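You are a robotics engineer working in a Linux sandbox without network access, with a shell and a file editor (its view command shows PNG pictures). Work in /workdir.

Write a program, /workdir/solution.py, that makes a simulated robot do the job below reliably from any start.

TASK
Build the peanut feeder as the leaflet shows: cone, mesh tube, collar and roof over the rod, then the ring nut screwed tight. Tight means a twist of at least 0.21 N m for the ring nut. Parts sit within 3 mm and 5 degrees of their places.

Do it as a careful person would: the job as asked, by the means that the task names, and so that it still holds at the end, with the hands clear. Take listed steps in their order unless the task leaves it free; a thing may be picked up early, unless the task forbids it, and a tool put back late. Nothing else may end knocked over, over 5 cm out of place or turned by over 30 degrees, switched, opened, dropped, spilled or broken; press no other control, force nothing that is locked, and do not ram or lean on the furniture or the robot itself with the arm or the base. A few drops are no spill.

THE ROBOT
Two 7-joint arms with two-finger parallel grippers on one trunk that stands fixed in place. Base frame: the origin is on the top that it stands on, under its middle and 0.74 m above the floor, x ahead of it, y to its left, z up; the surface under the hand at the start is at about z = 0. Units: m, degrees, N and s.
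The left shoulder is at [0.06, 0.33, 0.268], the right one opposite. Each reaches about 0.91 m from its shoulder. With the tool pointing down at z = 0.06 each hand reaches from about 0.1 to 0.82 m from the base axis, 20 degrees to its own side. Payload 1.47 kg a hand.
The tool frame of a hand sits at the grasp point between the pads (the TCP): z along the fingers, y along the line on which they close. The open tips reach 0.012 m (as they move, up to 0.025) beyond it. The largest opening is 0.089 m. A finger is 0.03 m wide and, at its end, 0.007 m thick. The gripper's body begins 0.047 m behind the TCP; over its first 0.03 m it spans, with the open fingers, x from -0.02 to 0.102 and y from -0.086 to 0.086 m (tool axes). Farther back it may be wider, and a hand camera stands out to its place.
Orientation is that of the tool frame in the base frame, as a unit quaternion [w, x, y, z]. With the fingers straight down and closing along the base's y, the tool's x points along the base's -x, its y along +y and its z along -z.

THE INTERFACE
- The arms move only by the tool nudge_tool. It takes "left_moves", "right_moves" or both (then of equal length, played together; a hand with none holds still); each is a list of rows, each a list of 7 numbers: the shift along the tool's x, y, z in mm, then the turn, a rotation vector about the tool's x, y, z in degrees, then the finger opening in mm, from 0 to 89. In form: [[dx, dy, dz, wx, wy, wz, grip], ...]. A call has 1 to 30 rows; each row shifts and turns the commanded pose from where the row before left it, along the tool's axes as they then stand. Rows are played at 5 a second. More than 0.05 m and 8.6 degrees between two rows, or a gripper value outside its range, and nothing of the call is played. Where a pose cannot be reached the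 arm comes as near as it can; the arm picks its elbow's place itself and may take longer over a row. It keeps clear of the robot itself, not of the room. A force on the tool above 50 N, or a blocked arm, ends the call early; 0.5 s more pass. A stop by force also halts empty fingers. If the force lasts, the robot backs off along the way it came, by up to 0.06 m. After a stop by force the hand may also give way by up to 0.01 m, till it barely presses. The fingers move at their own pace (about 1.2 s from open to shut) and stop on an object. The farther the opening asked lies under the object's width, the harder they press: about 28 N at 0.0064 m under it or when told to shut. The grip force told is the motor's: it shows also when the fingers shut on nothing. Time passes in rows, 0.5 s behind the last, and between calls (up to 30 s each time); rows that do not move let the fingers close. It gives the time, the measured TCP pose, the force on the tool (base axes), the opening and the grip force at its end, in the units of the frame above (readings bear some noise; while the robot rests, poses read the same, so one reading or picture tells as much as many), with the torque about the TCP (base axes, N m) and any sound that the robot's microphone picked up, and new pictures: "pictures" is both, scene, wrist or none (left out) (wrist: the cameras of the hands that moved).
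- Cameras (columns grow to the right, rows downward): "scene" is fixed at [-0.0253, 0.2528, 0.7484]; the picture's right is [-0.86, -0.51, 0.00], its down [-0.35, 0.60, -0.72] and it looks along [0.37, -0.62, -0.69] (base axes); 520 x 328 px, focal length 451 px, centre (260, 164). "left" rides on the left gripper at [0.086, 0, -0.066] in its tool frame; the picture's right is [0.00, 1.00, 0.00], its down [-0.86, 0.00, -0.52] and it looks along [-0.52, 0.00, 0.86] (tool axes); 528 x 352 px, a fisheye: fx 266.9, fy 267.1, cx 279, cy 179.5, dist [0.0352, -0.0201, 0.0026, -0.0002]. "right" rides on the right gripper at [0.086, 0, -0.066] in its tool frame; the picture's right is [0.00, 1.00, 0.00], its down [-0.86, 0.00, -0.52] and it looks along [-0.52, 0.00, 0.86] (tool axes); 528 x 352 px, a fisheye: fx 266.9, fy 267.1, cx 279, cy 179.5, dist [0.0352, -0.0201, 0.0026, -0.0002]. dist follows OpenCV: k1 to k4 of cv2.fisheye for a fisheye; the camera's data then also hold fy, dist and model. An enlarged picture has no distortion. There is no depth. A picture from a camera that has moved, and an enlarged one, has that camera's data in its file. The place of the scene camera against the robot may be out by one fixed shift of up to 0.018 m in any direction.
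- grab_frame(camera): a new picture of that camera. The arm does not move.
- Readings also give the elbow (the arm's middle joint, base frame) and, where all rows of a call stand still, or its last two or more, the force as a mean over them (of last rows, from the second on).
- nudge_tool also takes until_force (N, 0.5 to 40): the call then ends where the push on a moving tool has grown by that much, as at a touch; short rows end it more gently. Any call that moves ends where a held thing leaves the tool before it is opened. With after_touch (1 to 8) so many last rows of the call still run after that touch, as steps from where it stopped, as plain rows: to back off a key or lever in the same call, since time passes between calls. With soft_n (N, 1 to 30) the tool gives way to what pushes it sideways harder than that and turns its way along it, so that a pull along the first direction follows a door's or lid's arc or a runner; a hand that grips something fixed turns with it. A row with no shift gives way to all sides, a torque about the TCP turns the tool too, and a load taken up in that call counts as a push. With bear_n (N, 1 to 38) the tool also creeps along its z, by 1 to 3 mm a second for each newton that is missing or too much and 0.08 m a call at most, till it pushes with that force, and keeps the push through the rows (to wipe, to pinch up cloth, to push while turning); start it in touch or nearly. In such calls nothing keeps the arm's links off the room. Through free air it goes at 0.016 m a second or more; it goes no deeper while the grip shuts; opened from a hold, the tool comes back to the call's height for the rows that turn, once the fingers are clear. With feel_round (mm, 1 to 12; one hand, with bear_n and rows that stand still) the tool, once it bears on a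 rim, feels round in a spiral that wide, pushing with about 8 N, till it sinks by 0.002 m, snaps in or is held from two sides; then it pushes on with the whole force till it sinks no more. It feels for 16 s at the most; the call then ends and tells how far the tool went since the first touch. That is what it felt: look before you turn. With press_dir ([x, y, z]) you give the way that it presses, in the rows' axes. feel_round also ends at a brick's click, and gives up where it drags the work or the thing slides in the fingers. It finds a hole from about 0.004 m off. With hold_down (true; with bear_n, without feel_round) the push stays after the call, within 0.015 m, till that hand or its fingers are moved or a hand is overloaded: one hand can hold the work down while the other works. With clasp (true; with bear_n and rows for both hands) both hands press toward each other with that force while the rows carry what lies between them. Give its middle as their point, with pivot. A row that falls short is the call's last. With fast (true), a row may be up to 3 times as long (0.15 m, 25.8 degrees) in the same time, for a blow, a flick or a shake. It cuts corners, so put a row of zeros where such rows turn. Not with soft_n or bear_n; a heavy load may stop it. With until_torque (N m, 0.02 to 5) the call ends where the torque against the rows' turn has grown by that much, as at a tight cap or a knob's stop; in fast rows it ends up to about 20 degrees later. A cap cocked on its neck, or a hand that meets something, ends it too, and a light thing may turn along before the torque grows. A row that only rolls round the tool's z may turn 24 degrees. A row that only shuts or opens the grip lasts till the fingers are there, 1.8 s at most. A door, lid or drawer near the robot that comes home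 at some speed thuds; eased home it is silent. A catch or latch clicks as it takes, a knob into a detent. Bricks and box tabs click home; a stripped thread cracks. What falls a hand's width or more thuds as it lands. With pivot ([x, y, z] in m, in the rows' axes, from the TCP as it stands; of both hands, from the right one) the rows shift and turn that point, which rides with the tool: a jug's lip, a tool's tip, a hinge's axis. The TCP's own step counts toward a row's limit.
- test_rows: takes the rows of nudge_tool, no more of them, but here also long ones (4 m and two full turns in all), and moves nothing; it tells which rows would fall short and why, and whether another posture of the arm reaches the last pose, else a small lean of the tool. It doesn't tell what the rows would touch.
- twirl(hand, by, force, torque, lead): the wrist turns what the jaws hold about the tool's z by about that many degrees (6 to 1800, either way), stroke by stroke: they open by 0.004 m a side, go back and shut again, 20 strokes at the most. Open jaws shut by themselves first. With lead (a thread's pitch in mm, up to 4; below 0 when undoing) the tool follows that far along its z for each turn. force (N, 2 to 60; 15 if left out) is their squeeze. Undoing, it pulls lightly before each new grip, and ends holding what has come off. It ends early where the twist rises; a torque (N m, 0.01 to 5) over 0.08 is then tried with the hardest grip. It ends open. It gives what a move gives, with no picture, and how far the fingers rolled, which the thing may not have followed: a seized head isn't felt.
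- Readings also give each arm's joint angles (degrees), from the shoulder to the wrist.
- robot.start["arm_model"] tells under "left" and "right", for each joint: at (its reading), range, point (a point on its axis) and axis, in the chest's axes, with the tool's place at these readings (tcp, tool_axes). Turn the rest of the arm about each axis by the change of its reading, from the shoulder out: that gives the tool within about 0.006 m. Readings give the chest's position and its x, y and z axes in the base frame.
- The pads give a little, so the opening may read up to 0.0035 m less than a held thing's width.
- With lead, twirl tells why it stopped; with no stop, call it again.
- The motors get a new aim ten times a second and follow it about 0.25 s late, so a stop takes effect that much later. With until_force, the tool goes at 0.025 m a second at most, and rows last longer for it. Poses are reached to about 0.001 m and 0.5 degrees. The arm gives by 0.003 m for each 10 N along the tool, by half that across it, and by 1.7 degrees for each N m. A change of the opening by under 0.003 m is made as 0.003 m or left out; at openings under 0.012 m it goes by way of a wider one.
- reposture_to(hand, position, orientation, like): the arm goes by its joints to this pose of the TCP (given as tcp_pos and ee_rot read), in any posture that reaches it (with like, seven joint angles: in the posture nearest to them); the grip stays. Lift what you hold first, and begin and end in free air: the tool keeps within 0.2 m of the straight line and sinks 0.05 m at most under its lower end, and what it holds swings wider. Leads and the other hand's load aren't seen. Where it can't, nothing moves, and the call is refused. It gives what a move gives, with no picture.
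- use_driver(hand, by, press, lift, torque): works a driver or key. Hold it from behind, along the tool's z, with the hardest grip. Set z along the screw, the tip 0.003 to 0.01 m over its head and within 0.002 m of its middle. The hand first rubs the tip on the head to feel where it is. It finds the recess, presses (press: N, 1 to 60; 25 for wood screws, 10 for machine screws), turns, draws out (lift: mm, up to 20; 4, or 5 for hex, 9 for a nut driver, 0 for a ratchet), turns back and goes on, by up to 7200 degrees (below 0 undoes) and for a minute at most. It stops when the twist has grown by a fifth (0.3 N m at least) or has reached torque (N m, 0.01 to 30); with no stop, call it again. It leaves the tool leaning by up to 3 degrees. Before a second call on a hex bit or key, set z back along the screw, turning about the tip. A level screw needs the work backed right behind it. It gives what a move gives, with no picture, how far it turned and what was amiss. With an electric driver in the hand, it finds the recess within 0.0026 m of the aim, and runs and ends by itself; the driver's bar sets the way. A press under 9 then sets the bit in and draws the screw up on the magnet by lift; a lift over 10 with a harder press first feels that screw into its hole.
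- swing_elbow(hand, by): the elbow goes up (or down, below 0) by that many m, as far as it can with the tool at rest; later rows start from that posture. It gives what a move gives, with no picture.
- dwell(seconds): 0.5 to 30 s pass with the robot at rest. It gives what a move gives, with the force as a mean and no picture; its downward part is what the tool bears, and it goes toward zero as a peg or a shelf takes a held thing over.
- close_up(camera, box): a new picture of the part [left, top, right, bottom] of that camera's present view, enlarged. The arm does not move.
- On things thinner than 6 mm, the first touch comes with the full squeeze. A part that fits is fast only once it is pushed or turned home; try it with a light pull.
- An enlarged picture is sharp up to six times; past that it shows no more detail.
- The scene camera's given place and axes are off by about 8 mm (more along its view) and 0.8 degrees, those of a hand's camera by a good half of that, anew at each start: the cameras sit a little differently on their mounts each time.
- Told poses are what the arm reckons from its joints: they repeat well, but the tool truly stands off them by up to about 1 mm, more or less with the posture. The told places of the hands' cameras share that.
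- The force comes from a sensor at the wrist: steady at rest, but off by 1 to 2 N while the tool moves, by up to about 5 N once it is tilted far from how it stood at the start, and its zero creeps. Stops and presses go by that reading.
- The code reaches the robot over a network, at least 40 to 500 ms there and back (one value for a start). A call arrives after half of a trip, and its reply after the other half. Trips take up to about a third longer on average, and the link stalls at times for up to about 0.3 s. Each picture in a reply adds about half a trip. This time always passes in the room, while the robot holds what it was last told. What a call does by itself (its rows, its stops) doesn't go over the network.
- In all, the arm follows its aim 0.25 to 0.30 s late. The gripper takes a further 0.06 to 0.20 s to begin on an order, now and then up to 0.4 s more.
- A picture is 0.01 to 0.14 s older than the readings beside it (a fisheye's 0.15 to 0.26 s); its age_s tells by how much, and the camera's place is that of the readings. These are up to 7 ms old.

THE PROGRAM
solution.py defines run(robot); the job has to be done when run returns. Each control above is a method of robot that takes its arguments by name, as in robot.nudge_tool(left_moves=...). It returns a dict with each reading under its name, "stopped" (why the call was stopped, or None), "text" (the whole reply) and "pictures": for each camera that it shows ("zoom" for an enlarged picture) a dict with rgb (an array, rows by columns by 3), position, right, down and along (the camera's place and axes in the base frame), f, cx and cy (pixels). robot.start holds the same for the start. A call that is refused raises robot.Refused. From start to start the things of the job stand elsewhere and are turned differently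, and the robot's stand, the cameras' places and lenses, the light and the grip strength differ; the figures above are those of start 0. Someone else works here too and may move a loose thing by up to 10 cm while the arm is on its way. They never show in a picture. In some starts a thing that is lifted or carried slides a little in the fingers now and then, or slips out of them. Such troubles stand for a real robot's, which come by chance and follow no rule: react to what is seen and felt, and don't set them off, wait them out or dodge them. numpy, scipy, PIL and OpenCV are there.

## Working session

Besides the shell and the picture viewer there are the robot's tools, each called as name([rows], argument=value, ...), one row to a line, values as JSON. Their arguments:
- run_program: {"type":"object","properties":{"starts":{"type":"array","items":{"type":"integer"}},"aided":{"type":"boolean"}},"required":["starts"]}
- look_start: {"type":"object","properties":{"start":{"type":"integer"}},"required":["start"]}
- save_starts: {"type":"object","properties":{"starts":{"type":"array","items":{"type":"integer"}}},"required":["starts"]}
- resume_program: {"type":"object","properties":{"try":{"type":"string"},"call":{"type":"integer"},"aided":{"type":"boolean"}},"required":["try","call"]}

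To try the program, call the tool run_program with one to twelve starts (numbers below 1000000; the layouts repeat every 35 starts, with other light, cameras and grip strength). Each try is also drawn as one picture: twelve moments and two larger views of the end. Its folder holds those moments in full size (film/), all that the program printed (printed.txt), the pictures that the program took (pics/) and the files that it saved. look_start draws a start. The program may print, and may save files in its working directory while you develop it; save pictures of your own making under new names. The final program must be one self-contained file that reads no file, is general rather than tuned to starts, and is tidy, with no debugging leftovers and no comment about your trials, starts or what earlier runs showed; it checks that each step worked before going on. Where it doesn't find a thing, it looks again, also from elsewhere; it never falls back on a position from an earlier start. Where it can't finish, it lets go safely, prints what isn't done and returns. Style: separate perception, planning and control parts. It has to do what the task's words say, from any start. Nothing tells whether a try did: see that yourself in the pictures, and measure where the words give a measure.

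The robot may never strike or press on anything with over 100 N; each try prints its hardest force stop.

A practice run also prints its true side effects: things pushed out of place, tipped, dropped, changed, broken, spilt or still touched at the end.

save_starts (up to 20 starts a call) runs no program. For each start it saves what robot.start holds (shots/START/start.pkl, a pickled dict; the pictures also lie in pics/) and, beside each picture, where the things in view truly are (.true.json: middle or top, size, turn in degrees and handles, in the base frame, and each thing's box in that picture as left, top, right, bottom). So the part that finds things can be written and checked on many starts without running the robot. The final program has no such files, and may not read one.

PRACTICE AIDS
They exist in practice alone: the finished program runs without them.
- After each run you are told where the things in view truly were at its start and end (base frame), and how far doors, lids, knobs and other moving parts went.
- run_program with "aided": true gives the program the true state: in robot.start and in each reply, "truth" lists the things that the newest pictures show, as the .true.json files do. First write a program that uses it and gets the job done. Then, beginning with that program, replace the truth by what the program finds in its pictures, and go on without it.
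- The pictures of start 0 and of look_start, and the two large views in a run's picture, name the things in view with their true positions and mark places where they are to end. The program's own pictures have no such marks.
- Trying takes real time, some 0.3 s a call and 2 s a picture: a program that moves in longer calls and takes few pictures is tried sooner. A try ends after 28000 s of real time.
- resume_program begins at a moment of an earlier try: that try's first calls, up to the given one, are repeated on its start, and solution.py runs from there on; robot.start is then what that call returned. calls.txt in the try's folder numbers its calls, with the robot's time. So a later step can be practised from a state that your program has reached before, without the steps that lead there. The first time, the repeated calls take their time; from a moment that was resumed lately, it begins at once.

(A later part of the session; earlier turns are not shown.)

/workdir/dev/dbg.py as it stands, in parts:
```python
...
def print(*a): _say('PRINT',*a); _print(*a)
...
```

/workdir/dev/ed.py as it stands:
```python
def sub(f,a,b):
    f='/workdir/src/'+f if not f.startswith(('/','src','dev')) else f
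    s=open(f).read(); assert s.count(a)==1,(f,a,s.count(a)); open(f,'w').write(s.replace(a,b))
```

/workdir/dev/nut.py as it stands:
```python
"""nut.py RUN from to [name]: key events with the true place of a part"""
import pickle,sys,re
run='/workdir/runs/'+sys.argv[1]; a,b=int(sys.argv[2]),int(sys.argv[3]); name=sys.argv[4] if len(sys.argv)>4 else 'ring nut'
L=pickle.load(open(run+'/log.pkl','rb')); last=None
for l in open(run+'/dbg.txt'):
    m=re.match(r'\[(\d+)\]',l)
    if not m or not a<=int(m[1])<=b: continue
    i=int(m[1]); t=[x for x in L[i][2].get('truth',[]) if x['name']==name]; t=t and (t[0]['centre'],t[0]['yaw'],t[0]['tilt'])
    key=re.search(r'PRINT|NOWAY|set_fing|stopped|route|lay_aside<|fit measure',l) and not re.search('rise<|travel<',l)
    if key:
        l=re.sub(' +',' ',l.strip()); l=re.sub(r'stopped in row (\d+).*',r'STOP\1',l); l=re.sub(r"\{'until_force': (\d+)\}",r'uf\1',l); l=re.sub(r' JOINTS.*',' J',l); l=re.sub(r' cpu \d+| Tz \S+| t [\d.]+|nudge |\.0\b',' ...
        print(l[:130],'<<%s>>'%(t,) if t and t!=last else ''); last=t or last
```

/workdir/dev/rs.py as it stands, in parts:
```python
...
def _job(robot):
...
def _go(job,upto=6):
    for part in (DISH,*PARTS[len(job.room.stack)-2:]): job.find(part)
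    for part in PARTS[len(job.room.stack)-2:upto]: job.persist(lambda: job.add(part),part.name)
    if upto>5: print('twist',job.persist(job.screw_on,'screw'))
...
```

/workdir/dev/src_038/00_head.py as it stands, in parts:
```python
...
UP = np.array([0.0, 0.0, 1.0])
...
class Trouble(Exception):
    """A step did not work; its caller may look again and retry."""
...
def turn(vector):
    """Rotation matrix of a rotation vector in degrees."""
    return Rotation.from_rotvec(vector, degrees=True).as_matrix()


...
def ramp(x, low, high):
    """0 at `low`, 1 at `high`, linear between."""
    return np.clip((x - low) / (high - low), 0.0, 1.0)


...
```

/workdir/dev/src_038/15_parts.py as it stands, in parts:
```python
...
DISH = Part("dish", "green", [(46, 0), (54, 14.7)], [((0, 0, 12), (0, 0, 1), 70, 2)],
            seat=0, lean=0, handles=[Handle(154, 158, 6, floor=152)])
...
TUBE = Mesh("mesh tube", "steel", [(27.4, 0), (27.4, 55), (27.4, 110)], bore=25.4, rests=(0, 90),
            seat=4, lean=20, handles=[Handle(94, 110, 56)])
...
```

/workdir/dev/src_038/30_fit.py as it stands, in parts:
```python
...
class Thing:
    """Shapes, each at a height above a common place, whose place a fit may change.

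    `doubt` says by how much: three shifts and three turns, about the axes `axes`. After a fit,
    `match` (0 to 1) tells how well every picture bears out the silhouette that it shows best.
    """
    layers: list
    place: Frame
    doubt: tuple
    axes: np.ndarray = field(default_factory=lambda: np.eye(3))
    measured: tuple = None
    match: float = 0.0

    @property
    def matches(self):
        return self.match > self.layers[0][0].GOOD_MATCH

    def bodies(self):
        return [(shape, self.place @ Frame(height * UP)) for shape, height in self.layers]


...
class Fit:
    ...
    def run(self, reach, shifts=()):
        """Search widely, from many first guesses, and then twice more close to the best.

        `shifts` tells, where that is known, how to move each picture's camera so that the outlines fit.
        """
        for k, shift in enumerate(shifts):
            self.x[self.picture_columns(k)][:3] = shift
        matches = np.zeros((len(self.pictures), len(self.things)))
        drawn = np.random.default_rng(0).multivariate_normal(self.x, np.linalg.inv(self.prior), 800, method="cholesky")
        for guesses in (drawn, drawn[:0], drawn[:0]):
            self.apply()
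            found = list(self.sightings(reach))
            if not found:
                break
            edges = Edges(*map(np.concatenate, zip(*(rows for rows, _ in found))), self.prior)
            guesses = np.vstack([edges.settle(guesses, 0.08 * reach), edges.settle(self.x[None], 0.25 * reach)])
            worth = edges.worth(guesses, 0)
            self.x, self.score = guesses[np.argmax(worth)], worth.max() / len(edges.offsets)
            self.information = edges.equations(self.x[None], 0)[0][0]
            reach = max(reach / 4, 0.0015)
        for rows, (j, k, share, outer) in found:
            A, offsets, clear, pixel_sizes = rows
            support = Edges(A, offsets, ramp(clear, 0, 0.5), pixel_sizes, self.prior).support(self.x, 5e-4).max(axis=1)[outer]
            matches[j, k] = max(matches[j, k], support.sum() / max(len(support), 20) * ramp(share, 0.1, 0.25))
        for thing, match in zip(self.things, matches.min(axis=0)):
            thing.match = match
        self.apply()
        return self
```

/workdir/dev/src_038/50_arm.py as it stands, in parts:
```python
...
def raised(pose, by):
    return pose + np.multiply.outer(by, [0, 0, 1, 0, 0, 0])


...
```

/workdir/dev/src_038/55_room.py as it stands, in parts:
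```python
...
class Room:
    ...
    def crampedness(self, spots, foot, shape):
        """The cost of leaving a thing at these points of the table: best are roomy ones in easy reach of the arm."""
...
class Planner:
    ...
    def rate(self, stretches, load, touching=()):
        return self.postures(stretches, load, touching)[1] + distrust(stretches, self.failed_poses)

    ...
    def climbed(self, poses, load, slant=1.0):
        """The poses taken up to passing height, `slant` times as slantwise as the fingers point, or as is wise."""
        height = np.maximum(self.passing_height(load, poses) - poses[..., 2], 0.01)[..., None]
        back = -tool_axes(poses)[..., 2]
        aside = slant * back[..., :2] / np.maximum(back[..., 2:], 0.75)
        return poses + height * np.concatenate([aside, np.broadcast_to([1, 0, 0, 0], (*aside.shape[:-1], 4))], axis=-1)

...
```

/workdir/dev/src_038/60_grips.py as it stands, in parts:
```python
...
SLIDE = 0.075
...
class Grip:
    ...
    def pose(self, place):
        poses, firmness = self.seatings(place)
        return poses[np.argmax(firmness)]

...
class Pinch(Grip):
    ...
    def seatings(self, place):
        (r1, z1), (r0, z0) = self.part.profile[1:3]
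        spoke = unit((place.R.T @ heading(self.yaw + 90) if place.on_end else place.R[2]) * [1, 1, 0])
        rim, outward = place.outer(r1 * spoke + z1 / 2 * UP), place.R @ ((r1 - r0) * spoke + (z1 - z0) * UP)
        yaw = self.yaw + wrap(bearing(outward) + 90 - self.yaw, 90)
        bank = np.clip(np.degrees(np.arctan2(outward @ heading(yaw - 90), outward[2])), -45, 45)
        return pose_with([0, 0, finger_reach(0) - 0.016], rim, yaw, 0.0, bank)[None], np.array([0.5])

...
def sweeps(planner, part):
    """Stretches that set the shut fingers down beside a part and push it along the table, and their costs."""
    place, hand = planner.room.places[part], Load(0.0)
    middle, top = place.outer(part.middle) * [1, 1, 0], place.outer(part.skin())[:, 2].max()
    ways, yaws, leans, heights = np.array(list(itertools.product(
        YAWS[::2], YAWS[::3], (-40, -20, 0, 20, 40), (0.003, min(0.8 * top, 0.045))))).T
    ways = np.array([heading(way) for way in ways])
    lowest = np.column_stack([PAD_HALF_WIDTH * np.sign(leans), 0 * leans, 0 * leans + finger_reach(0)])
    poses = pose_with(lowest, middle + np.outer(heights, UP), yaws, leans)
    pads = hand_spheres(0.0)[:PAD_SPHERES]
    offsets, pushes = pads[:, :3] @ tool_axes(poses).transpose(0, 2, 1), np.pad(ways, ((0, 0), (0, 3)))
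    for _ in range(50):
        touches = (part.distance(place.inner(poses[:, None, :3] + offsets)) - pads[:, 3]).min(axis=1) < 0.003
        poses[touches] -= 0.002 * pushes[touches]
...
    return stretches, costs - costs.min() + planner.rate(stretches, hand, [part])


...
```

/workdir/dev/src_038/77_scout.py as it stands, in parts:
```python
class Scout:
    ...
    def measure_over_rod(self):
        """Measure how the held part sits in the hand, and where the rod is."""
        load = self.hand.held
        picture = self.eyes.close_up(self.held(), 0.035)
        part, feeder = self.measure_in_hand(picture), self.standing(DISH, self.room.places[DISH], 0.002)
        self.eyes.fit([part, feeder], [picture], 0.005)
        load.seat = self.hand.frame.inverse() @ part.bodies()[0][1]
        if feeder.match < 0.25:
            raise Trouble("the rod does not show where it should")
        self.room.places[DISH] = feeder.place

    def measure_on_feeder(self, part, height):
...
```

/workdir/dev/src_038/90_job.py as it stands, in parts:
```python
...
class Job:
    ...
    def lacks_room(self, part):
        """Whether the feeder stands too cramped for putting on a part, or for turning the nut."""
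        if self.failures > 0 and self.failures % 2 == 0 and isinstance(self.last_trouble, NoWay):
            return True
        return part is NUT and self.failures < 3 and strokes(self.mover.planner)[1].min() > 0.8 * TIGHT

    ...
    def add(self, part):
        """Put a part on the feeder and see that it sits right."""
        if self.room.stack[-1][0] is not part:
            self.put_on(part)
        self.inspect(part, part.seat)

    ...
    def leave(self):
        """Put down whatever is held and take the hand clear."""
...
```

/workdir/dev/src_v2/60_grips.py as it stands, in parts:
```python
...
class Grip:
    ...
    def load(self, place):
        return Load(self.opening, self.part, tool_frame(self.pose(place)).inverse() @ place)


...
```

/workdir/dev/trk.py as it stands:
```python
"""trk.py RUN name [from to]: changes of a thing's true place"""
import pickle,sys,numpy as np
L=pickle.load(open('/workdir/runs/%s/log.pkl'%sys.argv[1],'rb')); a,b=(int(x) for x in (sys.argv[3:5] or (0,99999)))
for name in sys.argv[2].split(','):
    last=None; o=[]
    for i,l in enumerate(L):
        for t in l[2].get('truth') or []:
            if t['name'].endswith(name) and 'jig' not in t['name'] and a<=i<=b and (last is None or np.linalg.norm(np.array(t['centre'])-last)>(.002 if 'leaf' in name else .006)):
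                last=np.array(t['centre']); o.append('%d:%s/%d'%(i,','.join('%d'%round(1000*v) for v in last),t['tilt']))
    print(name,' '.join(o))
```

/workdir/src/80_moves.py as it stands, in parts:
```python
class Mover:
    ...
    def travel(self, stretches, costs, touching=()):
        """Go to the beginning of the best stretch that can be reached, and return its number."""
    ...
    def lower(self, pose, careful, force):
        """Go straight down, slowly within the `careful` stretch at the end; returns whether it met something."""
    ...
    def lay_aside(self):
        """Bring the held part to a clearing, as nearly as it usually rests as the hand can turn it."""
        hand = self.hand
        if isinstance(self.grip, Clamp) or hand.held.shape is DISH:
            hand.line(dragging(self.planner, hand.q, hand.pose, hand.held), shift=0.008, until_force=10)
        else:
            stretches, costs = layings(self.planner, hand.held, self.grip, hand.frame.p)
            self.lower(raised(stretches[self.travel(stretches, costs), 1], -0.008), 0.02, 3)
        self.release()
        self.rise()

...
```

View /workdir/dev/a.png

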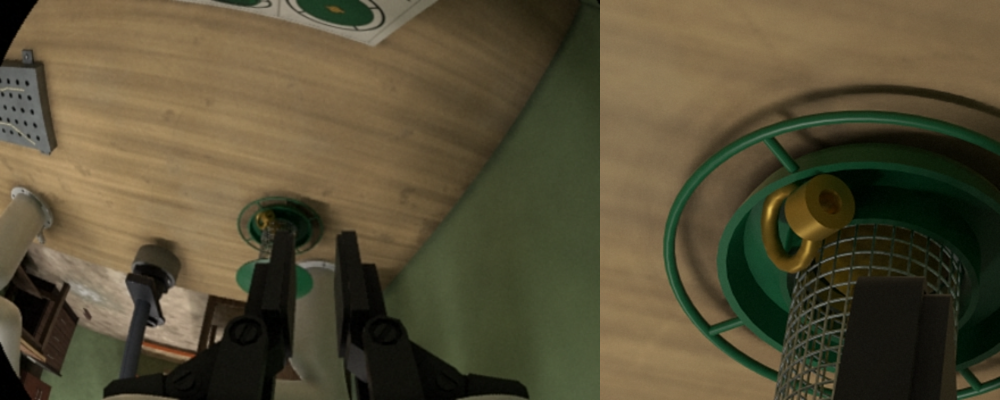

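```bash
cd /workdir && grep -h "lower<lay_aside" runs/0[34]*/dbg.txt | grep stopped | python3 -c "
import sys,re
print(sorted(int(float(re.search(r' p \[[^,]*, [^,]*, ([^]]*)',l)[1])) for l in sys.stdin))"; sed -n 8,28p src/30_fit.py; cat > /tmp/e3.py <<'EOF'
from ed import sub
sub('60_grips.py','outward[2])), -45, 45)','outward[2])), -62, 62)')
sub('60_grips.py','''    stretches = np.stack([planner.climbed(poses, hand), poses, poses + SLIDE * pushes], axis=1)
    costs = planner.room.crampedness(middle + SLIDE * ways, planner.arm.foot, part) + 20 * heights + np.abs(leans) / 40
    return stretches, costs - costs.min() + planner.rate(stretches, hand, [part])
''','''    shifts = np.array([SLIDE * ways @ turn(veer * UP) for veer in (0, 35, -35)])
    gains = np.array([planner.room.crampedness(middle + shift, planner.arm.foot, part) + 1.5 * (k > 0) for k, shift in enumerate(shifts)])
    shifts = shifts[gains.argmin(axis=0), np.arange(len(ways))]
    stretches = np.stack([planner.climbed(poses, hand), poses, poses + np.pad(shifts, ((0, 0), (0, 3)))], axis=1)
    costs = gains.min(axis=0) + 20 * heights + np.abs(leans) / 40
    return stretches, costs - costs.min() + planner.rate(stretches, hand, [part])
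''')
sub('90_job.py','if self.failures > 0 and self.failures % 2 == 0 and isinstance(self.last_trouble, NoWay):','if self.failures % 4 == 2 and isinstance(self.last_trouble, NoWay):')
sub('77_scout.py','''        if feeder.match < 0.25:
            raise Trouble("the rod does not show where it should")
        self.room.places[DISH] = feeder.place
''','''        if feeder.match > 0.25:
            self.room.places[DISH] = feeder.place
        elif feeder.share_in_view > 0.2 or load.shape is not TUBE:
            raise Trouble("the rod does not show where it should")
''')
sub('77_scout.py','''        """Measure how the held part sits in the hand, and where the rod is."""
''','''        """Measure how the held part sits in the hand, and where the rod is; only the wide tube can do without that."""
''')
sub('30_fit.py','''    match: float = 0.0
''','''    match: float = 0.0
    share_in_view: float = 0.0
''')
sub('30_fit.py','''ramp(share, 0.1, 0.25))
''','''ramp(share, 0.1, 0.25))
            self.things[k].share_in_view = max(self.things[k].share_in_view, share)
''')
sub('80_moves.py','''            self.lower(raised(stretches[self.travel(stretches, costs), 1], -0.008), 0.02, 3)
''','''            end = raised(stretches[self.travel(stretches, costs), 1], -0.008)
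            self.lower(end, 0.02, 3)
            if hand.pose[2] > end[2] + 0.025:
                self.lower(end, 0.02, 6)
''')
EOF
PYTHONPATH=dev python3 /tmp/e3.py && cd dev && python3 bench.py 043_start71 "who=='measure_over_rod'" | cut -c1-200 && cat > y5.py <<'EOF'
def _run(robot):
    job=_job(robot); job.room.upset.add(TUBE); job.ATTEMPTS=4; _go(job,2); job.leave()
EOF
python3 rs.py 043_start75 176 1 y5.py
```

```text
[25, 25, 25, 26, 26, 27, 27, 27, 27, 27, 27, 28, 28, 28, 28, 28, 28, 28, 29, 30, 30, 30, 32, 32, 32, 32, 32, 35, 37, 39, 43, 43, 43, 43, 44, 90, 108, 108, 108, 108, 111, 112, 114, 151, 153, 192]
class Thing:
    """Shapes, each at a height above a common place, whose place a fit may change.

    `doubt` says by how much: three shifts and three turns, about the axes `axes`. After a fit,
    `match` (0 to 1) tells how well every picture bears out the silhouette that it shows best.
    """
    layers: list
    place: Frame
    doubt: tuple
    axes: np.ndarray = field(default_factory=lambda: np.eye(3))
    measured: tuple = None
    match: float = 0.0

    @property
    def matches(self):
        return self.match > self.layers[0][0].GOOD_MATCH

    def bodies(self):
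        return [(shape, self.place @ Frame(height * UP)) for shape, height in self.layers]


381 measure_over cone m 0.92(0.92) e [-0.0, 0.3, 0.1] t 0.3 | dish m 0.77(0.77) e [-0.3, 0.6, -0.4] t 0.2 | 0.5s
454 measure_over mesh tube m 0.69(0.69) e [-0.3, -1.1, 0.4] t -177.5 | dish m 0.00(0.00) e [0.7, 0.4, 0.0] t 0.0 | 0.5s
461 measure_over mesh tube m 0.65(0.65) e [0.3, -1.1, 0.8] t -173.5 | dish m 0.00(0.00) e [0.8, 0.2, 0.0] t 0.0 | 0.5s
489 measure_over mesh tube m 0.58(0.58) e [-0.4, 0.4, -0.4] t -179.8 | dish m 0.51(0.51) e [0.3, 0.5, -0.2] t 0.0 | 0.7s
```

resume_program(try="043_start75", call=176, aided=true)

```text
start 75: the program ran to its end; ended at 623 s after 64 calls; force stops 0; side effects: none; picture: runs/044_start75/film.png
truly, at the start (base frame, m): feeder dish middle [0.4, -0.401, 0.079], turned 31.0 degrees; feeder cone middle [0.25, -0.169, 0.017], turned 20.0 degrees; mesh tube middle [0.417, -0.234, 0.055], turned -126.0 degrees; tube collar middle [0.423, -0.606, 0.012], turned -113.0 degrees; feeder roof middle [0.196, -0.392, 0.018], turned 31.0 degrees; ring nut middle [0.286, -0.668, 0.007], turned -117.0 degrees; peanut feeder leaflet middle [0.64, -0.291, 0.133], turned -89.0 degrees; bending jig leaflet middle [0.639, 0.25, 0.133], turned -90.0 degrees
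truly, at the end (base frame, m): feeder dish middle [0.401, -0.4, 0.079], turned 31.0 degrees; feeder cone middle [0.401, -0.4, 0.021], turned -177.0 degrees; mesh tube middle [0.401, -0.4, 0.059], turned -94.0 degrees; tube collar middle [0.423, -0.606, 0.012], turned -113.0 degrees; feeder roof middle [0.196, -0.392, 0.018], turned 31.0 degrees; ring nut middle [0.286, -0.668, 0.007], turned -117.0 degrees; bending pin middle [0.315, 0.358, 0.028], turned -90.0 degrees; brass roller middle [0.385, 0.386, 0.028], turned -90.0 degrees; bending pin middle [0.315, 0.408, 0.028], turned -90.0 degrees; peanut feeder leaflet middle [0.64, -0.291, 0.133], turned -89.0 degrees; brass roller middle [0.45, 0.386, 0.028], turned -90.0 degrees; wire guide middle [0.36, 0.505, 0.025], turned -90.0 degrees; stop block middle [0.3, 0.505, 0.025], turned -90.0 degrees; bow former middle [0.435, 0.51, 0.028], turned -90.0 degrees; bending jig leaflet middle [0.639, 0.25, 0.133], turned -90.0 degrees
```

```bash
cd /workdir && python3 dev/trk.py 044_start75 "mesh tube" | cut -c1-500; python3 dev/nut.py 044_start75 0 70 "mesh tube" | grep -v "lower<" | cut -c1-140 | head -30; grep -H "lower<lay_aside" runs/0[34]*/dbg.txt | grep stopped | python3 -c "
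import sys,re
for l in sys.stdin:
    z=float(re.search(r' p \[[^,]*, [^,]*, ([^]]*)',l)[1])
    if z>80: print(l[5:17],re.search(r':\[(\d+)\]',l)[1],z,re.search(r' w (\S+)',l)[1],l.split('stopped')[1][:50])"
```

```text
mesh tube 0:524,-428,28/90 21:513,-480,27/90 33:515,-522,27/90 47:515,-524,217/90 48:546,-345,251/116 51:402,-402,242/179 56:401,-400,219/180 58:403,-400,77/180 59:401,-400,59/180
[0] route to [384,-399,308,-12,0,0] cost 0 min 0 total 0.1 <<([0.524, -0.428, 0.028], -179.0, 90)>>
[10] route to [507,-427,308,-12,0,0] cost 0 min 0 total 0 <<([0.521, -0.428, 0.028], -179.0, 90)>>
[13] NOWAY from [ 0.508 -0.427 0.308 -12.048 -0. -0. ] [ 13. -5. -24. 108. -2. 76. 1.] min cost 346.6 [ 0.521 -0.305 0.19 -269.647 
[13] route to [505,-427,308,-12,0,0] cost 0 min 0 total 0 
[16] route to [522,-355,194,-90,0,0] cost 3 min 3 total 3.9 
[22] route to [505,-427,308,-12,0,0] cost 0 min 0 total 0.1 <<([0.513, -0.48, 0.027], -165.0, 90)>>
[25] NOWAY from [ 0.506 -0.427 0.308 -12.06 -0.012 -0.114] [ 14. -5. -25. 109. -2. 76. 2.] min cost 345.3 [ 0.537 -0.568 0.189 105 
[25] route to [497,-477,308,-18,0,0] cost 0 min 0 total 0 
[28] route to [514,-403,194,90,0,0] cost 2.2 min 2.2 total 2.6 
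[34] route to [497,-477,308,-18,0,0] cost 0 min 0 total 0.2 <<([0.515, -0.522, 0.027], -154.0, 90)>>
[37] route to [462,-412,190,-65,-25,0] cost 3.3 min 3.3 total 4.8 
[46] set_fingers<pick<fetch 1 p [493.5,-476.4,34.9] F [0.1,0,0.7] w 54.8 <<([0.515, -0.522, 0.028], -155.0, 90)>>
[47] route to [528,-306,280,-64,0,0] cost 0.4 min 0.4 total 0.5 <<([0.515, -0.524, 0.217], -155.0, 90)>>
[50] route to [405,-407,293,-60,64,0] cost 0 min 0 total 0.1 <<([0.546, -0.345, 0.251], -123.0, 116)>>
[54] fit measure_over_rod mesh tube [400.8,-402.6,187] match 0.55 err [-0.1,-0.1,-1] tilt 0.5/180 <<([0.401, -0.402, 0.243], -94.0, 180)>>
[54] fit measure_over_rod dish [400.7,-400.6,0] match 0.00 err [-0.3,-0.6,0] tilt 0/0 
[60] set_fingers<release<thread 1 p [404.5,-406.7,110.4] F [-0.8,0.7,-0.2] w 71.2 
[61] route to [375,-359,257,-60,-5,0] cost 0 min 0 total 0.1 
[63] fit measure_on_feeder dish [401.3,-400.6,-0.2] match 0.84 err [0.4,-0.8,-0.2] tilt 0.2/0 
[63] fit measure_on_feeder mesh tube [401.7,-400.2,5.5] match 0.84 err [0.9,-0.9,1.5] tilt 0.7/180 
034_start3/d 100 108.2 54.7  in row 21 (right hand): the force on the tool cha
035_start12/ 187 153.5 0.0  in row 15 (right hand): the held thing left the t
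035_start21/ 88 114.1 54.9  in row 14 (right hand): the force on the tool cha
035_start21/ 131 108.5 54.9  in row 24 (right hand): the force on the tool cha
035_start21/ 186 111.1 54.9  in row 18 (right hand): the force on the tool cha
035_start21/ 228 108.7 55.2  in row 23 (right hand): the force on the tool cha
043_start71/ 466 108.7 54.8  in row 22 (right hand): the force on the tool cha
043_start82/ 182 151.8 25.2  in row 14 (right hand): the held thing left the t
043_start82/ 200 192.6 13.9  in row 4 (right hand): the held thing left the to
043_start82/ 430 112.1 54.7  in row 19 (right hand): the force on the tool cha
043_start86/ 535 90.8 4.8  in row 27 (right hand): the force on the tool cha
```

```bash
cd /workdir && cat dev/build.sh && wc -l src/* && ls runs | tail -5
```

```text
#!/bin/bash
# build.sh [final|extra.py]
cd /workdir
if [ "$1" = final ]; then cat src/*.py > solution.py; else cat src/*.py dev/dbg.py $1 > solution.py; fi
python3 -c "import solution"; python3 -m pyflakes solution.py 2>/dev/null | head
   100 src/00_head.py
   111 src/10_shapes.py
    65 src/15_parts.py
    44 src/17_gripper.py
   108 src/20_camera.py
   199 src/30_fit.py
    78 src/35_table.py
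   100 src/40_search.py
   164 src/50_arm.py
   316 src/55_room.py
   259 src/60_grips.py
   114 src/70_hand.py
    40 src/75_eyes.py
   125 src/77_scout.py
   288 src/80_moves.py
   191 src/90_job.py
  2302 total
043_start71
043_start75
043_start82
043_start86
044_start75
```

```bash
cd /workdir && cat src/00_head* src/10_shapes* src/15_parts* src/17_gripper* src/20_camera*
```

```text
"""Build the peanut feeder: cone, mesh tube, collar and roof over the rod, then the ring nut.

The right arm does the work and sees with its own camera; the left arm is parked.
Lengths are in metres and angles in degrees unless a name says otherwise.
"""
import itertools
from dataclasses import dataclass, field

import cv2
import numpy as np
from scipy.spatial.transform import Rotation

UP = np.array([0.0, 0.0, 1.0])
FISHEYE_FIELD = 1.05


class Trouble(Exception):
    """A step did not work; its caller may look again and retry."""


class NoWay(Trouble):
    """The arm has no safe way to any of the poses asked."""


class Lost(Trouble):
    """A thing is not at the place where it was taken to be."""


class GiveUp(Exception):
    """The job cannot be finished."""


# ----------------------------------------------------------------------------------------------
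# Geometry
# ----------------------------------------------------------------------------------------------

def unit(v):
    return v / (np.linalg.norm(v, axis=-1, keepdims=True) + 1e-12)


def wrap(angle, half=180.0):
    return (angle + half) % (2 * half) - half


def heading(angle):
    return np.array([np.cos(np.radians(angle)), np.sin(np.radians(angle)), 0.0])


def bearing(v):
    return np.degrees(np.arctan2(v[..., 1], v[..., 0]))


def turn(vector):
    """Rotation matrix of a rotation vector in degrees."""
    return Rotation.from_rotvec(vector, degrees=True).as_matrix()


def angle_between(a, b):
    return np.degrees(np.arctan2(np.linalg.norm(np.cross(a, b)), np.dot(a, b)))


def ramp(x, low, high):
    """0 at `low`, 1 at `high`, linear between."""
    return np.clip((x - low) / (high - low), 0.0, 1.0)


def circle(radius, axis, count):
    """Points round the origin, about an axis that is square to x."""
    a = np.linspace(0, 2 * np.pi, count, endpoint=False)
    return radius * (np.outer(np.cos(a), [1, 0, 0]) + np.outer(np.sin(a), np.cross(axis, [1, 0, 0])))


@dataclass
class Frame:
    """A rigid placement: origin and axes."""
    p: np.ndarray
    R: np.ndarray = field(default_factory=lambda: np.eye(3))

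    def __matmul__(self, other):
        return Frame(self.outer(other.p), self.R @ other.R)

    def inverse(self):
        return Frame(-self.p @ self.R, self.R.T)

    def outer(self, points):
        return np.asarray(points) @ self.R.T + self.p

    def inner(self, points):
        return (np.asarray(points) - self.p) @ self.R

    def shifted(self, shift):
        return Frame(self.p + shift, self.R)

    @property
    def tilt(self):
        return angle_between(self.R[:, 2], UP)

    @property
    def on_end(self):
        return abs(self.R[2, 2]) > 0.9


# ----------------------------------------------------------------------------------------------
# The parts' shapes
# ----------------------------------------------------------------------------------------------

class Shape:
    """A body of revolution about z with its foot at z = 0, plus rings of round wire.

    `profile` lists (radius, height) from the foot up; a ring is (middle, axis, radius, wire radius).
    `bore` is the radius of the hole in its top. All these are given in millimetres.
    `rests` lists the tilts at which the body can lie on a table, the usual one first.
    """
    GOOD_MATCH = 0.4

    def __init__(self, name, material, profile, rings=(), bore=0, rests=(0,)):
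        self.name, self.material, self.bore, self.rests = name, material, bore / 1000, rests
        self.profile = np.array(profile, float) / 1000
        self.rings = [(np.array(c) / 1000, np.array(a, float), r / 1000, w / 1000) for c, a, r, w in rings]
        self.radius = max([self.profile[:, 0].max()] + [r + w for _, _, r, w in self.rings])
        self.height = max([self.profile[-1, 1]]
                          + [c[2] + w + r * (1 - a[2]) for c, a, r, w in self.rings])
        self.middle = self.height / 2 * UP
        self.reach = np.hypot(self.radius, self.height / 2)

    def skin(self, margin=0.0, count=24):
        """Points on the body's rims and wires, moved outward by `margin`."""
        points = [circle(r + margin, UP, count) + (z + margin * (2 * z / self.height - 1)) * UP for r, z in self.profile]
        for middle, axis, radius, wire in self.rings:
            thick = max(wire + margin, 0)
            points += [circle(radius + thick * out, axis, count) + middle + thick * along * axis
                       for out, along in ((1, 0), (0, 1), (0, -1))]
        return np.vstack(points)

    def lying(self, tilt, yaw, roll=0):
        """The body's place when it rests on the table with its middle above the origin."""
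        R = turn(yaw * UP) @ turn([tilt, 0, 0]) @ turn(roll * UP)
        return Frame(-(R @ self.middle) * [1, 1, 0] - (self.skin() @ R[2]).min() * UP, R)

    def distance(self, points):
        """Distance of points from the body, 0 inside."""
        rz = np.stack([np.hypot(points[..., 0], points[..., 1]), points[..., 2]], axis=-1)
        r, z = self.profile.T
        corners = np.vstack([[0, z[0]], self.profile, [0, z[-1]]])
        d = np.full(points.shape[:-1], np.inf)
        for a, b in zip(corners, corners[1:]):
            t = np.clip((rz - a) @ (b - a) / ((b - a) @ (b - a)), 0, 1)
            d = np.minimum(d, np.linalg.norm(rz - a - t[..., None] * (b - a), axis=-1))
        d[rz[..., 0] < np.interp(rz[..., 1], z, r, left=0, right=0)] = 0
        for middle, axis, radius, wire in self.rings:
            along = (points - middle) @ axis
            across = np.linalg.norm(points - middle - along[..., None] * axis, axis=-1)
            d = np.minimum(d, np.maximum(np.hypot(across - radius, along) - wire, 0))
        return d

    def hides(self, eye, points, beyond=-0.002):
        """Whether the lines of sight from `eye` to `points`, made longer by `beyond`, meet the body."""
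        rays = unit(points - eye)
        t = rays @ (self.middle - eye) - self.reach
        end = np.minimum(t + 2 * self.reach, np.linalg.norm(points - eye, axis=-1) + beyond)
        met = np.zeros(len(points), bool)
        going = (np.linalg.norm(np.cross(rays, self.middle - eye), axis=-1) < self.reach) & (t < end)
        for _ in range(80):
            i = np.flatnonzero(going)
            if not len(i):
                break
            d = self.distance(eye + rays[i] * t[i, None])
            met[i] = d < 5e-5
            t[i] += np.maximum(d, 2e-4)
            going[i] = ~met[i] & (t[i] < end[i])
        return met

    def rims(self):
        return [*self.profile, (self.bore, self.height)]

    def shows(self, eye, points):
        """Whether points on the body's edges can be seen from `eye`."""
        return ~self.hides(eye, points, beyond=-0.0004)

    def outline(self, eye):
        """Points of the edges seen from `eye`, the outward direction at each, and which are on the silhouette."""
        spacing = max(self.radius / 14, 0.001)
        points, tangents = [], []
        for r, z in self.rims():
            rim = circle(r, UP, int(2 * np.pi * r / spacing))
            points.append(rim + z * UP)
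            tangents.append(np.cross(UP, rim))
        for (r0, z0), (r1, z1) in zip(self.profile, self.profile[1:]):
            cosine = (r0 + (r1 - r0) / (z1 - z0 + 1e-9) * (eye[2] - z0)) / (np.hypot(*eye[:2]) + 1e-9)
            if z1 > z0 and abs(cosine) < 1:
                for side in (-1, 1):
                    spoke = heading(bearing(eye) + side * np.degrees(np.arccos(cosine)))
                    a, b = r0 * spoke + z0 * UP, r1 * spoke + z1 * UP
                    line = np.linspace(a, b, int(np.linalg.norm(b - a) / spacing) + 3)[1:-1]
                    points.append(line)
                    tangents.append(np.tile(b - a, (len(line), 1)))
        for middle, axis, radius, wire in self.rings:
            core = circle(radius, axis, int(2 * np.pi * radius / spacing))
            tangent = np.cross(axis, core)
            across = unit(np.cross(tangent, core + middle - eye))
            points += [core + middle + wire * across, core + middle - wire * across]
            tangents += [tangent, tangent]
        points = np.vstack(points)
        across = unit(np.cross(np.vstack(tangents), points - eye))
        ahead = self.hides(eye, points + 2e-4 * across, beyond=1.0)
        behind = self.hides(eye, points - 2e-4 * across, beyond=1.0)
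        outer = ahead != behind
        seen = outer | self.shows(eye, points)
        return points[seen], np.where(ahead[:, None], -across, across)[seen], outer[seen]


class Handle:
    """Where the fingers can take a part: between two heights on its axis, where it is `width` wide (in mm).

    They close on a "round" piece, on a ring's "rim" or "faces", or on both sides of a thin "shell",
    and they stay higher than `floor` above the table.
    """

    def __init__(self, low, high, width, kind="round", floor=0.4):
        self.span, self.width, self.kind, self.floor = np.array([low, high]) / 1000, width / 1000, kind, floor / 1000

    def closing(self, place):
        """The line along which the fingers have to close, or None if any level one will do."""
        if self.kind in ("rim", "faces"):
            return place.R[:, int(self.kind == "faces")]
        if place.on_end:
            return None
        across = unit(np.cross(UP, place.R[:, 2]))
        return np.cross(across, UP) if self.kind == "shell" else across


class Part(Shape):
    """A shape that goes over the rod, till its foot is at the height `seat`.

    It goes there held by one of its `handles`, best with the hand leaning by `lean`.
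    The `spare` handles serve to move or turn it when it lies badly.
    """

    def __init__(self, *shape, seat, lean, handles, spare=(), **more):
        super().__init__(*shape, **more)
        self.seat, self.lean, self.handles, self.spare = seat / 1000, lean, list(handles), list(spare)
        self.hold = self.handles[0].span.mean()


class Mesh(Part):
    """A tube that can be seen through, but for a solid band at each end."""
    BAND, GOOD_MATCH = 0.007, 0.3

    def rims(self):
        return itertools.product((self.bore, self.radius), (0, self.BAND, self.height - self.BAND, self.height))

    def shows(self, eye, points):
        spokes, view = points * [1, 1, 0], eye - points
        outside = np.linalg.norm(spokes, axis=1) > (self.bore + self.radius) / 2
        upper = (points[:, 2] + 0.001) % (self.height - self.BAND) > self.BAND / 2
        return (outside == (np.sum(view * spokes, axis=1) > 0)) | (upper == (view[:, 2] > 0))


DISH = Part("dish", "green", [(46, 0), (54, 14.7)], [((0, 0, 12), (0, 0, 1), 70, 2)],
            seat=0, lean=0, handles=[Handle(154, 158, 6, floor=152)])
ROD = Shape("rod", "steel", [(3, 0), (3, 157), (2, 158)])
CONE = Part("cone", "yellow", [(23, 0), (23, 2), (9, 18), (9, 33)], bore=3.5, rests=(0, 113, 180),
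            seat=4, lean=35, handles=[Handle(21, 33, 18)], spare=[Handle(0, 2, 46)])
TUBE = Mesh("mesh tube", "steel", [(27.4, 0), (27.4, 55), (27.4, 110)], bore=25.4, rests=(0, 90),
            seat=4, lean=20, handles=[Handle(94, 110, 56)])
COLLAR = Part("collar", "black", [(23, 0), (25, 8), (29, 8), (29, 12), (9, 12), (9, 24)], bore=3.5,
              rests=(0, 90, 147, 180), seat=106, lean=10, handles=[Handle(14, 24, 18)], spare=[Handle(8, 12, 58)])
ROOF = Part("roof", "green", [(56, 0), (56, 1.8), (12, 20), (12, 36)], bore=3.5, rests=(0, 142, 180),
            seat=114, lean=5, handles=[Handle(22, 36, 24)], spare=[Handle(0, 2, 2.5, "shell")])
NUT = Part("ring nut", "brass", [(9, 0), (9, 12)], [((0, 0, 23.5), (0, 1, 0), 12.25, 2.75)], rests=(104, 0),
           seat=154, lean=15, handles=[Handle(23, 24, 30, "rim"), Handle(22, 36, 5.5, "faces")])
PARTS = (CONE, TUBE, COLLAR, ROOF, NUT)

RING_THICKNESS, RING_WIDTH = 0.0055, 0.03
THREAD_PITCH = 0.001
THREAD_LENGTH = 0.004


# ----------------------------------------------------------------------------------------------
# The gripper's shape, in tool axes
# ----------------------------------------------------------------------------------------------

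PAD_HALF_WIDTH = 0.015
PAD_SPHERES = 18


def finger_reach(opening):
    """How far the fingertips stand beyond the grasp point; the fingers swing on an arc."""
    return np.interp(opening, [0.0, 0.018, 0.032, 0.042, 0.056, 0.075, 0.089],
                     [0.0245, 0.025, 0.0246, 0.0237, 0.0214, 0.0168, 0.012])


def fingertips(opening):
    """The corners of the fingers' ends."""
    return np.array(list(itertools.product((-PAD_HALF_WIDTH, PAD_HALF_WIDTH), (-opening / 2, opening / 2), [finger_reach(opening)])))


def hand_spheres(opening):
    """Spheres (x, y, z, radius) in tool axes that cover the hand; the pads come first."""
    half, tip = opening / 2, finger_reach(opening)
    pads = [(x, side * (half + 0.004), tip - back, 0.004)
            for side in (-1, 1) for x in (-0.011, 0.0, 0.011) for back in (0.004, 0.02, 0.036)]
    links = [(0, side * (half + out), z, r) for side in (-1, 1)
             for out, z, r in ((0.014, tip - 0.042, 0.014), (0.028, -0.05, 0.018))]
    body = [(0, y, -0.068, 0.022) for y in (-0.032, 0, 0.032)]
    body += [(0, -0.018, -0.095, 0.036), (0, 0.018, -0.095, 0.036), (0, 0, -0.13, 0.042),
             (-0.044, 0, -0.095, 0.02), (-0.044, 0, -0.115, 0.02),
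             (0.092, 0, -0.087, 0.022), (0.068, 0, -0.112, 0.02)]
    return np.array(pads + links + body)


def finger_boxes(opening, margin):
    """Point clouds of the boxes that cover the fingers."""
    half, tip = opening / 2, finger_reach(opening)
    for side, (wide, thick, back, front) in itertools.product(
            (-1, 1), ((0.015, 0.0075, -0.045, 0.0), (0.015, 0.014, -0.06, -0.015), (0.019, 0.04, -0.075, -0.036))):
        yield np.array(list(itertools.product(
            np.linspace(-wide - margin, wide + margin, 3),
            side * np.linspace(half - margin, half + thick + margin, 3),
            np.linspace(tip + back, tip + front + margin, 4))))


# ----------------------------------------------------------------------------------------------
# Perception: pictures and colours
# ----------------------------------------------------------------------------------------------

class Lens:
    """Pinhole or fisheye projection between camera axes and pixels."""

    def __init__(self, data):
        self.f = np.array([data["f"], data.get("fy", data["f"])])
        self.c = np.array([data["cx"], data["cy"]])
        self.k = np.array(data["dist"]) if data.get("model") == "fisheye" else None
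        self.size = np.array(data["rgb"].shape[1::-1])

    def project(self, q):
        if self.k is None:
            return q[..., :2] / np.maximum(q[..., 2:], 1e-4) * self.f + self.c
        r = np.hypot(q[..., 0], q[..., 1]) + 1e-12
        t = np.arctan2(r, q[..., 2])
        d = t * np.polyval([*self.k[::-1], 1.0], np.minimum(t, 1.5) ** 2)
        return q[..., :2] * (d / r)[..., None] * self.f + self.c

    def shows(self, uv, border=2):
        inside = np.all((uv > border) & (uv < self.size - 1 - border), axis=-1)
        if self.k is None:
            return inside
        return inside & (np.linalg.norm((uv - self.c) / self.f, axis=-1) < FISHEYE_FIELD)


def log_colours(rgb, blur):
    """Per pixel: red against green, blue against yellow, and brightness, all as logarithms."""
    r, g, b = cv2.split(np.log(cv2.GaussianBlur(rgb.astype(np.float32), (0, 0), blur) + 6))
    return np.dstack([r - g, b - (r + g) / 2, (r + g + b) / 3])


def wood_colour(rgb):
    """The table's colour in a picture that shows a good deal of it."""
    c = log_colours(rgb, 1.0)
    return np.median(c[(c[..., 0] > 0.05) & (c[..., 1] < -0.25) & (c[..., 2] > 3.6)], axis=0)


def likeness(c, material):
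    """How much (0 to 1) log colours, taken relative to the table's, look like a material."""
    red, blue, bright = c[..., 0], c[..., 1], c[..., 2]
    if material == "wood":
        return ramp(np.hypot(1.4 * red, blue), 0.2, 0.1) * ramp(bright, -2.0, -1.6)
    if material == "green":
        return ramp(red + 0.3 * blue, -0.1, -0.22) * ramp(blue, 0.1, 0.25)
    if material == "yellow":
        return ramp(blue, -0.3, -0.8)
    if material == "brass":
        return ramp(blue, -0.1, -0.3) * ramp(red, -0.2, -0.1)
    grey = ramp(blue, 0.05, 0.2) * ramp(red + 0.3 * blue, -0.2, -0.12)
    if material == "steel":
        return grey * ramp(bright, -1.2, -0.8)
    if material == "paper":
        return grey * ramp(bright, -0.9, -0.5)
    return np.maximum(grey * ramp(bright, 0.0, -0.4), ramp(bright, -1.4, -1.9) * ramp(red, -0.45, -0.3))


class Picture:
    """A picture with the camera's told place and the corrected one."""

    def __init__(self, data, mount, wood):
        self.lens = Lens(data)
        axes = np.array([data["right"], data["down"], data["along"]], float).T
        self.told = Frame(np.array(data["position"], float), Rotation.from_matrix(axes).as_matrix())
        self.camera = self.told @ mount
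        self.rgb = data["rgb"]
        self.smooth = cv2.GaussianBlur(self.rgb.astype(np.float32), (0, 0), 0.8)
        self.colours = log_colours(self.rgb, 0.8) - wood.astype(np.float32)
        self.free = self.lens.shows(np.moveaxis(np.indices(self.lens.size), 0, -1)).T.astype(np.float32, order="C")
        self.maps = {}

    def project(self, points):
        return self.lens.project(self.camera.inner(points))

    def pixel_size(self, point):
        return max(np.linalg.norm(self.camera.inner(point)), 0.03) / self.lens.f[0]

    def cover(self, points):
        """Leave out the pixels behind the hull of these points."""
        uv = np.clip(self.project(points), -1e4, 1e4)
        cv2.fillConvexPoly(self.free, cv2.convexHull(np.round(uv).astype(np.int32)), 0.0)

    def material(self, name):
        if name not in self.maps:
            self.maps[name] = likeness(self.colours, name).astype(np.float32)
        return self.maps[name]

    def busy(self, radius):
        """The strength of the edges round each pixel, 0 in plain patches wider than twice the radius."""
        if radius not in self.maps:
            edges = 2 * np.linalg.norm(np.dstack(np.gradient(self.smooth, axis=(0, 1))), axis=-1)
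            self.maps[radius] = cv2.morphologyEx(edges, cv2.MORPH_CLOSE, np.ones((2 * radius + 1,) * 2))
        return self.maps[radius]

    def mesh(self, point):
        """How much (0 to 1) each pixel looks like wire mesh that is as far away as the point."""
        return ramp(self.busy(int(0.003 / self.pixel_size(point))) / (np.linalg.norm(self.smooth, axis=-1) + 40), 0.06, 0.11)

    @staticmethod
    def sample(image, uv):
        count = uv.size // 2
        block = np.resize(np.clip(uv, -1e4, 1e4).astype(np.float32), (count // 256 + 1, 256, 2))
        values = cv2.remap(image, block, None, cv2.INTER_LINEAR)
        return values.reshape(-1, *image.shape[2:])[:count].reshape(uv.shape[:-1] + image.shape[2:])
```

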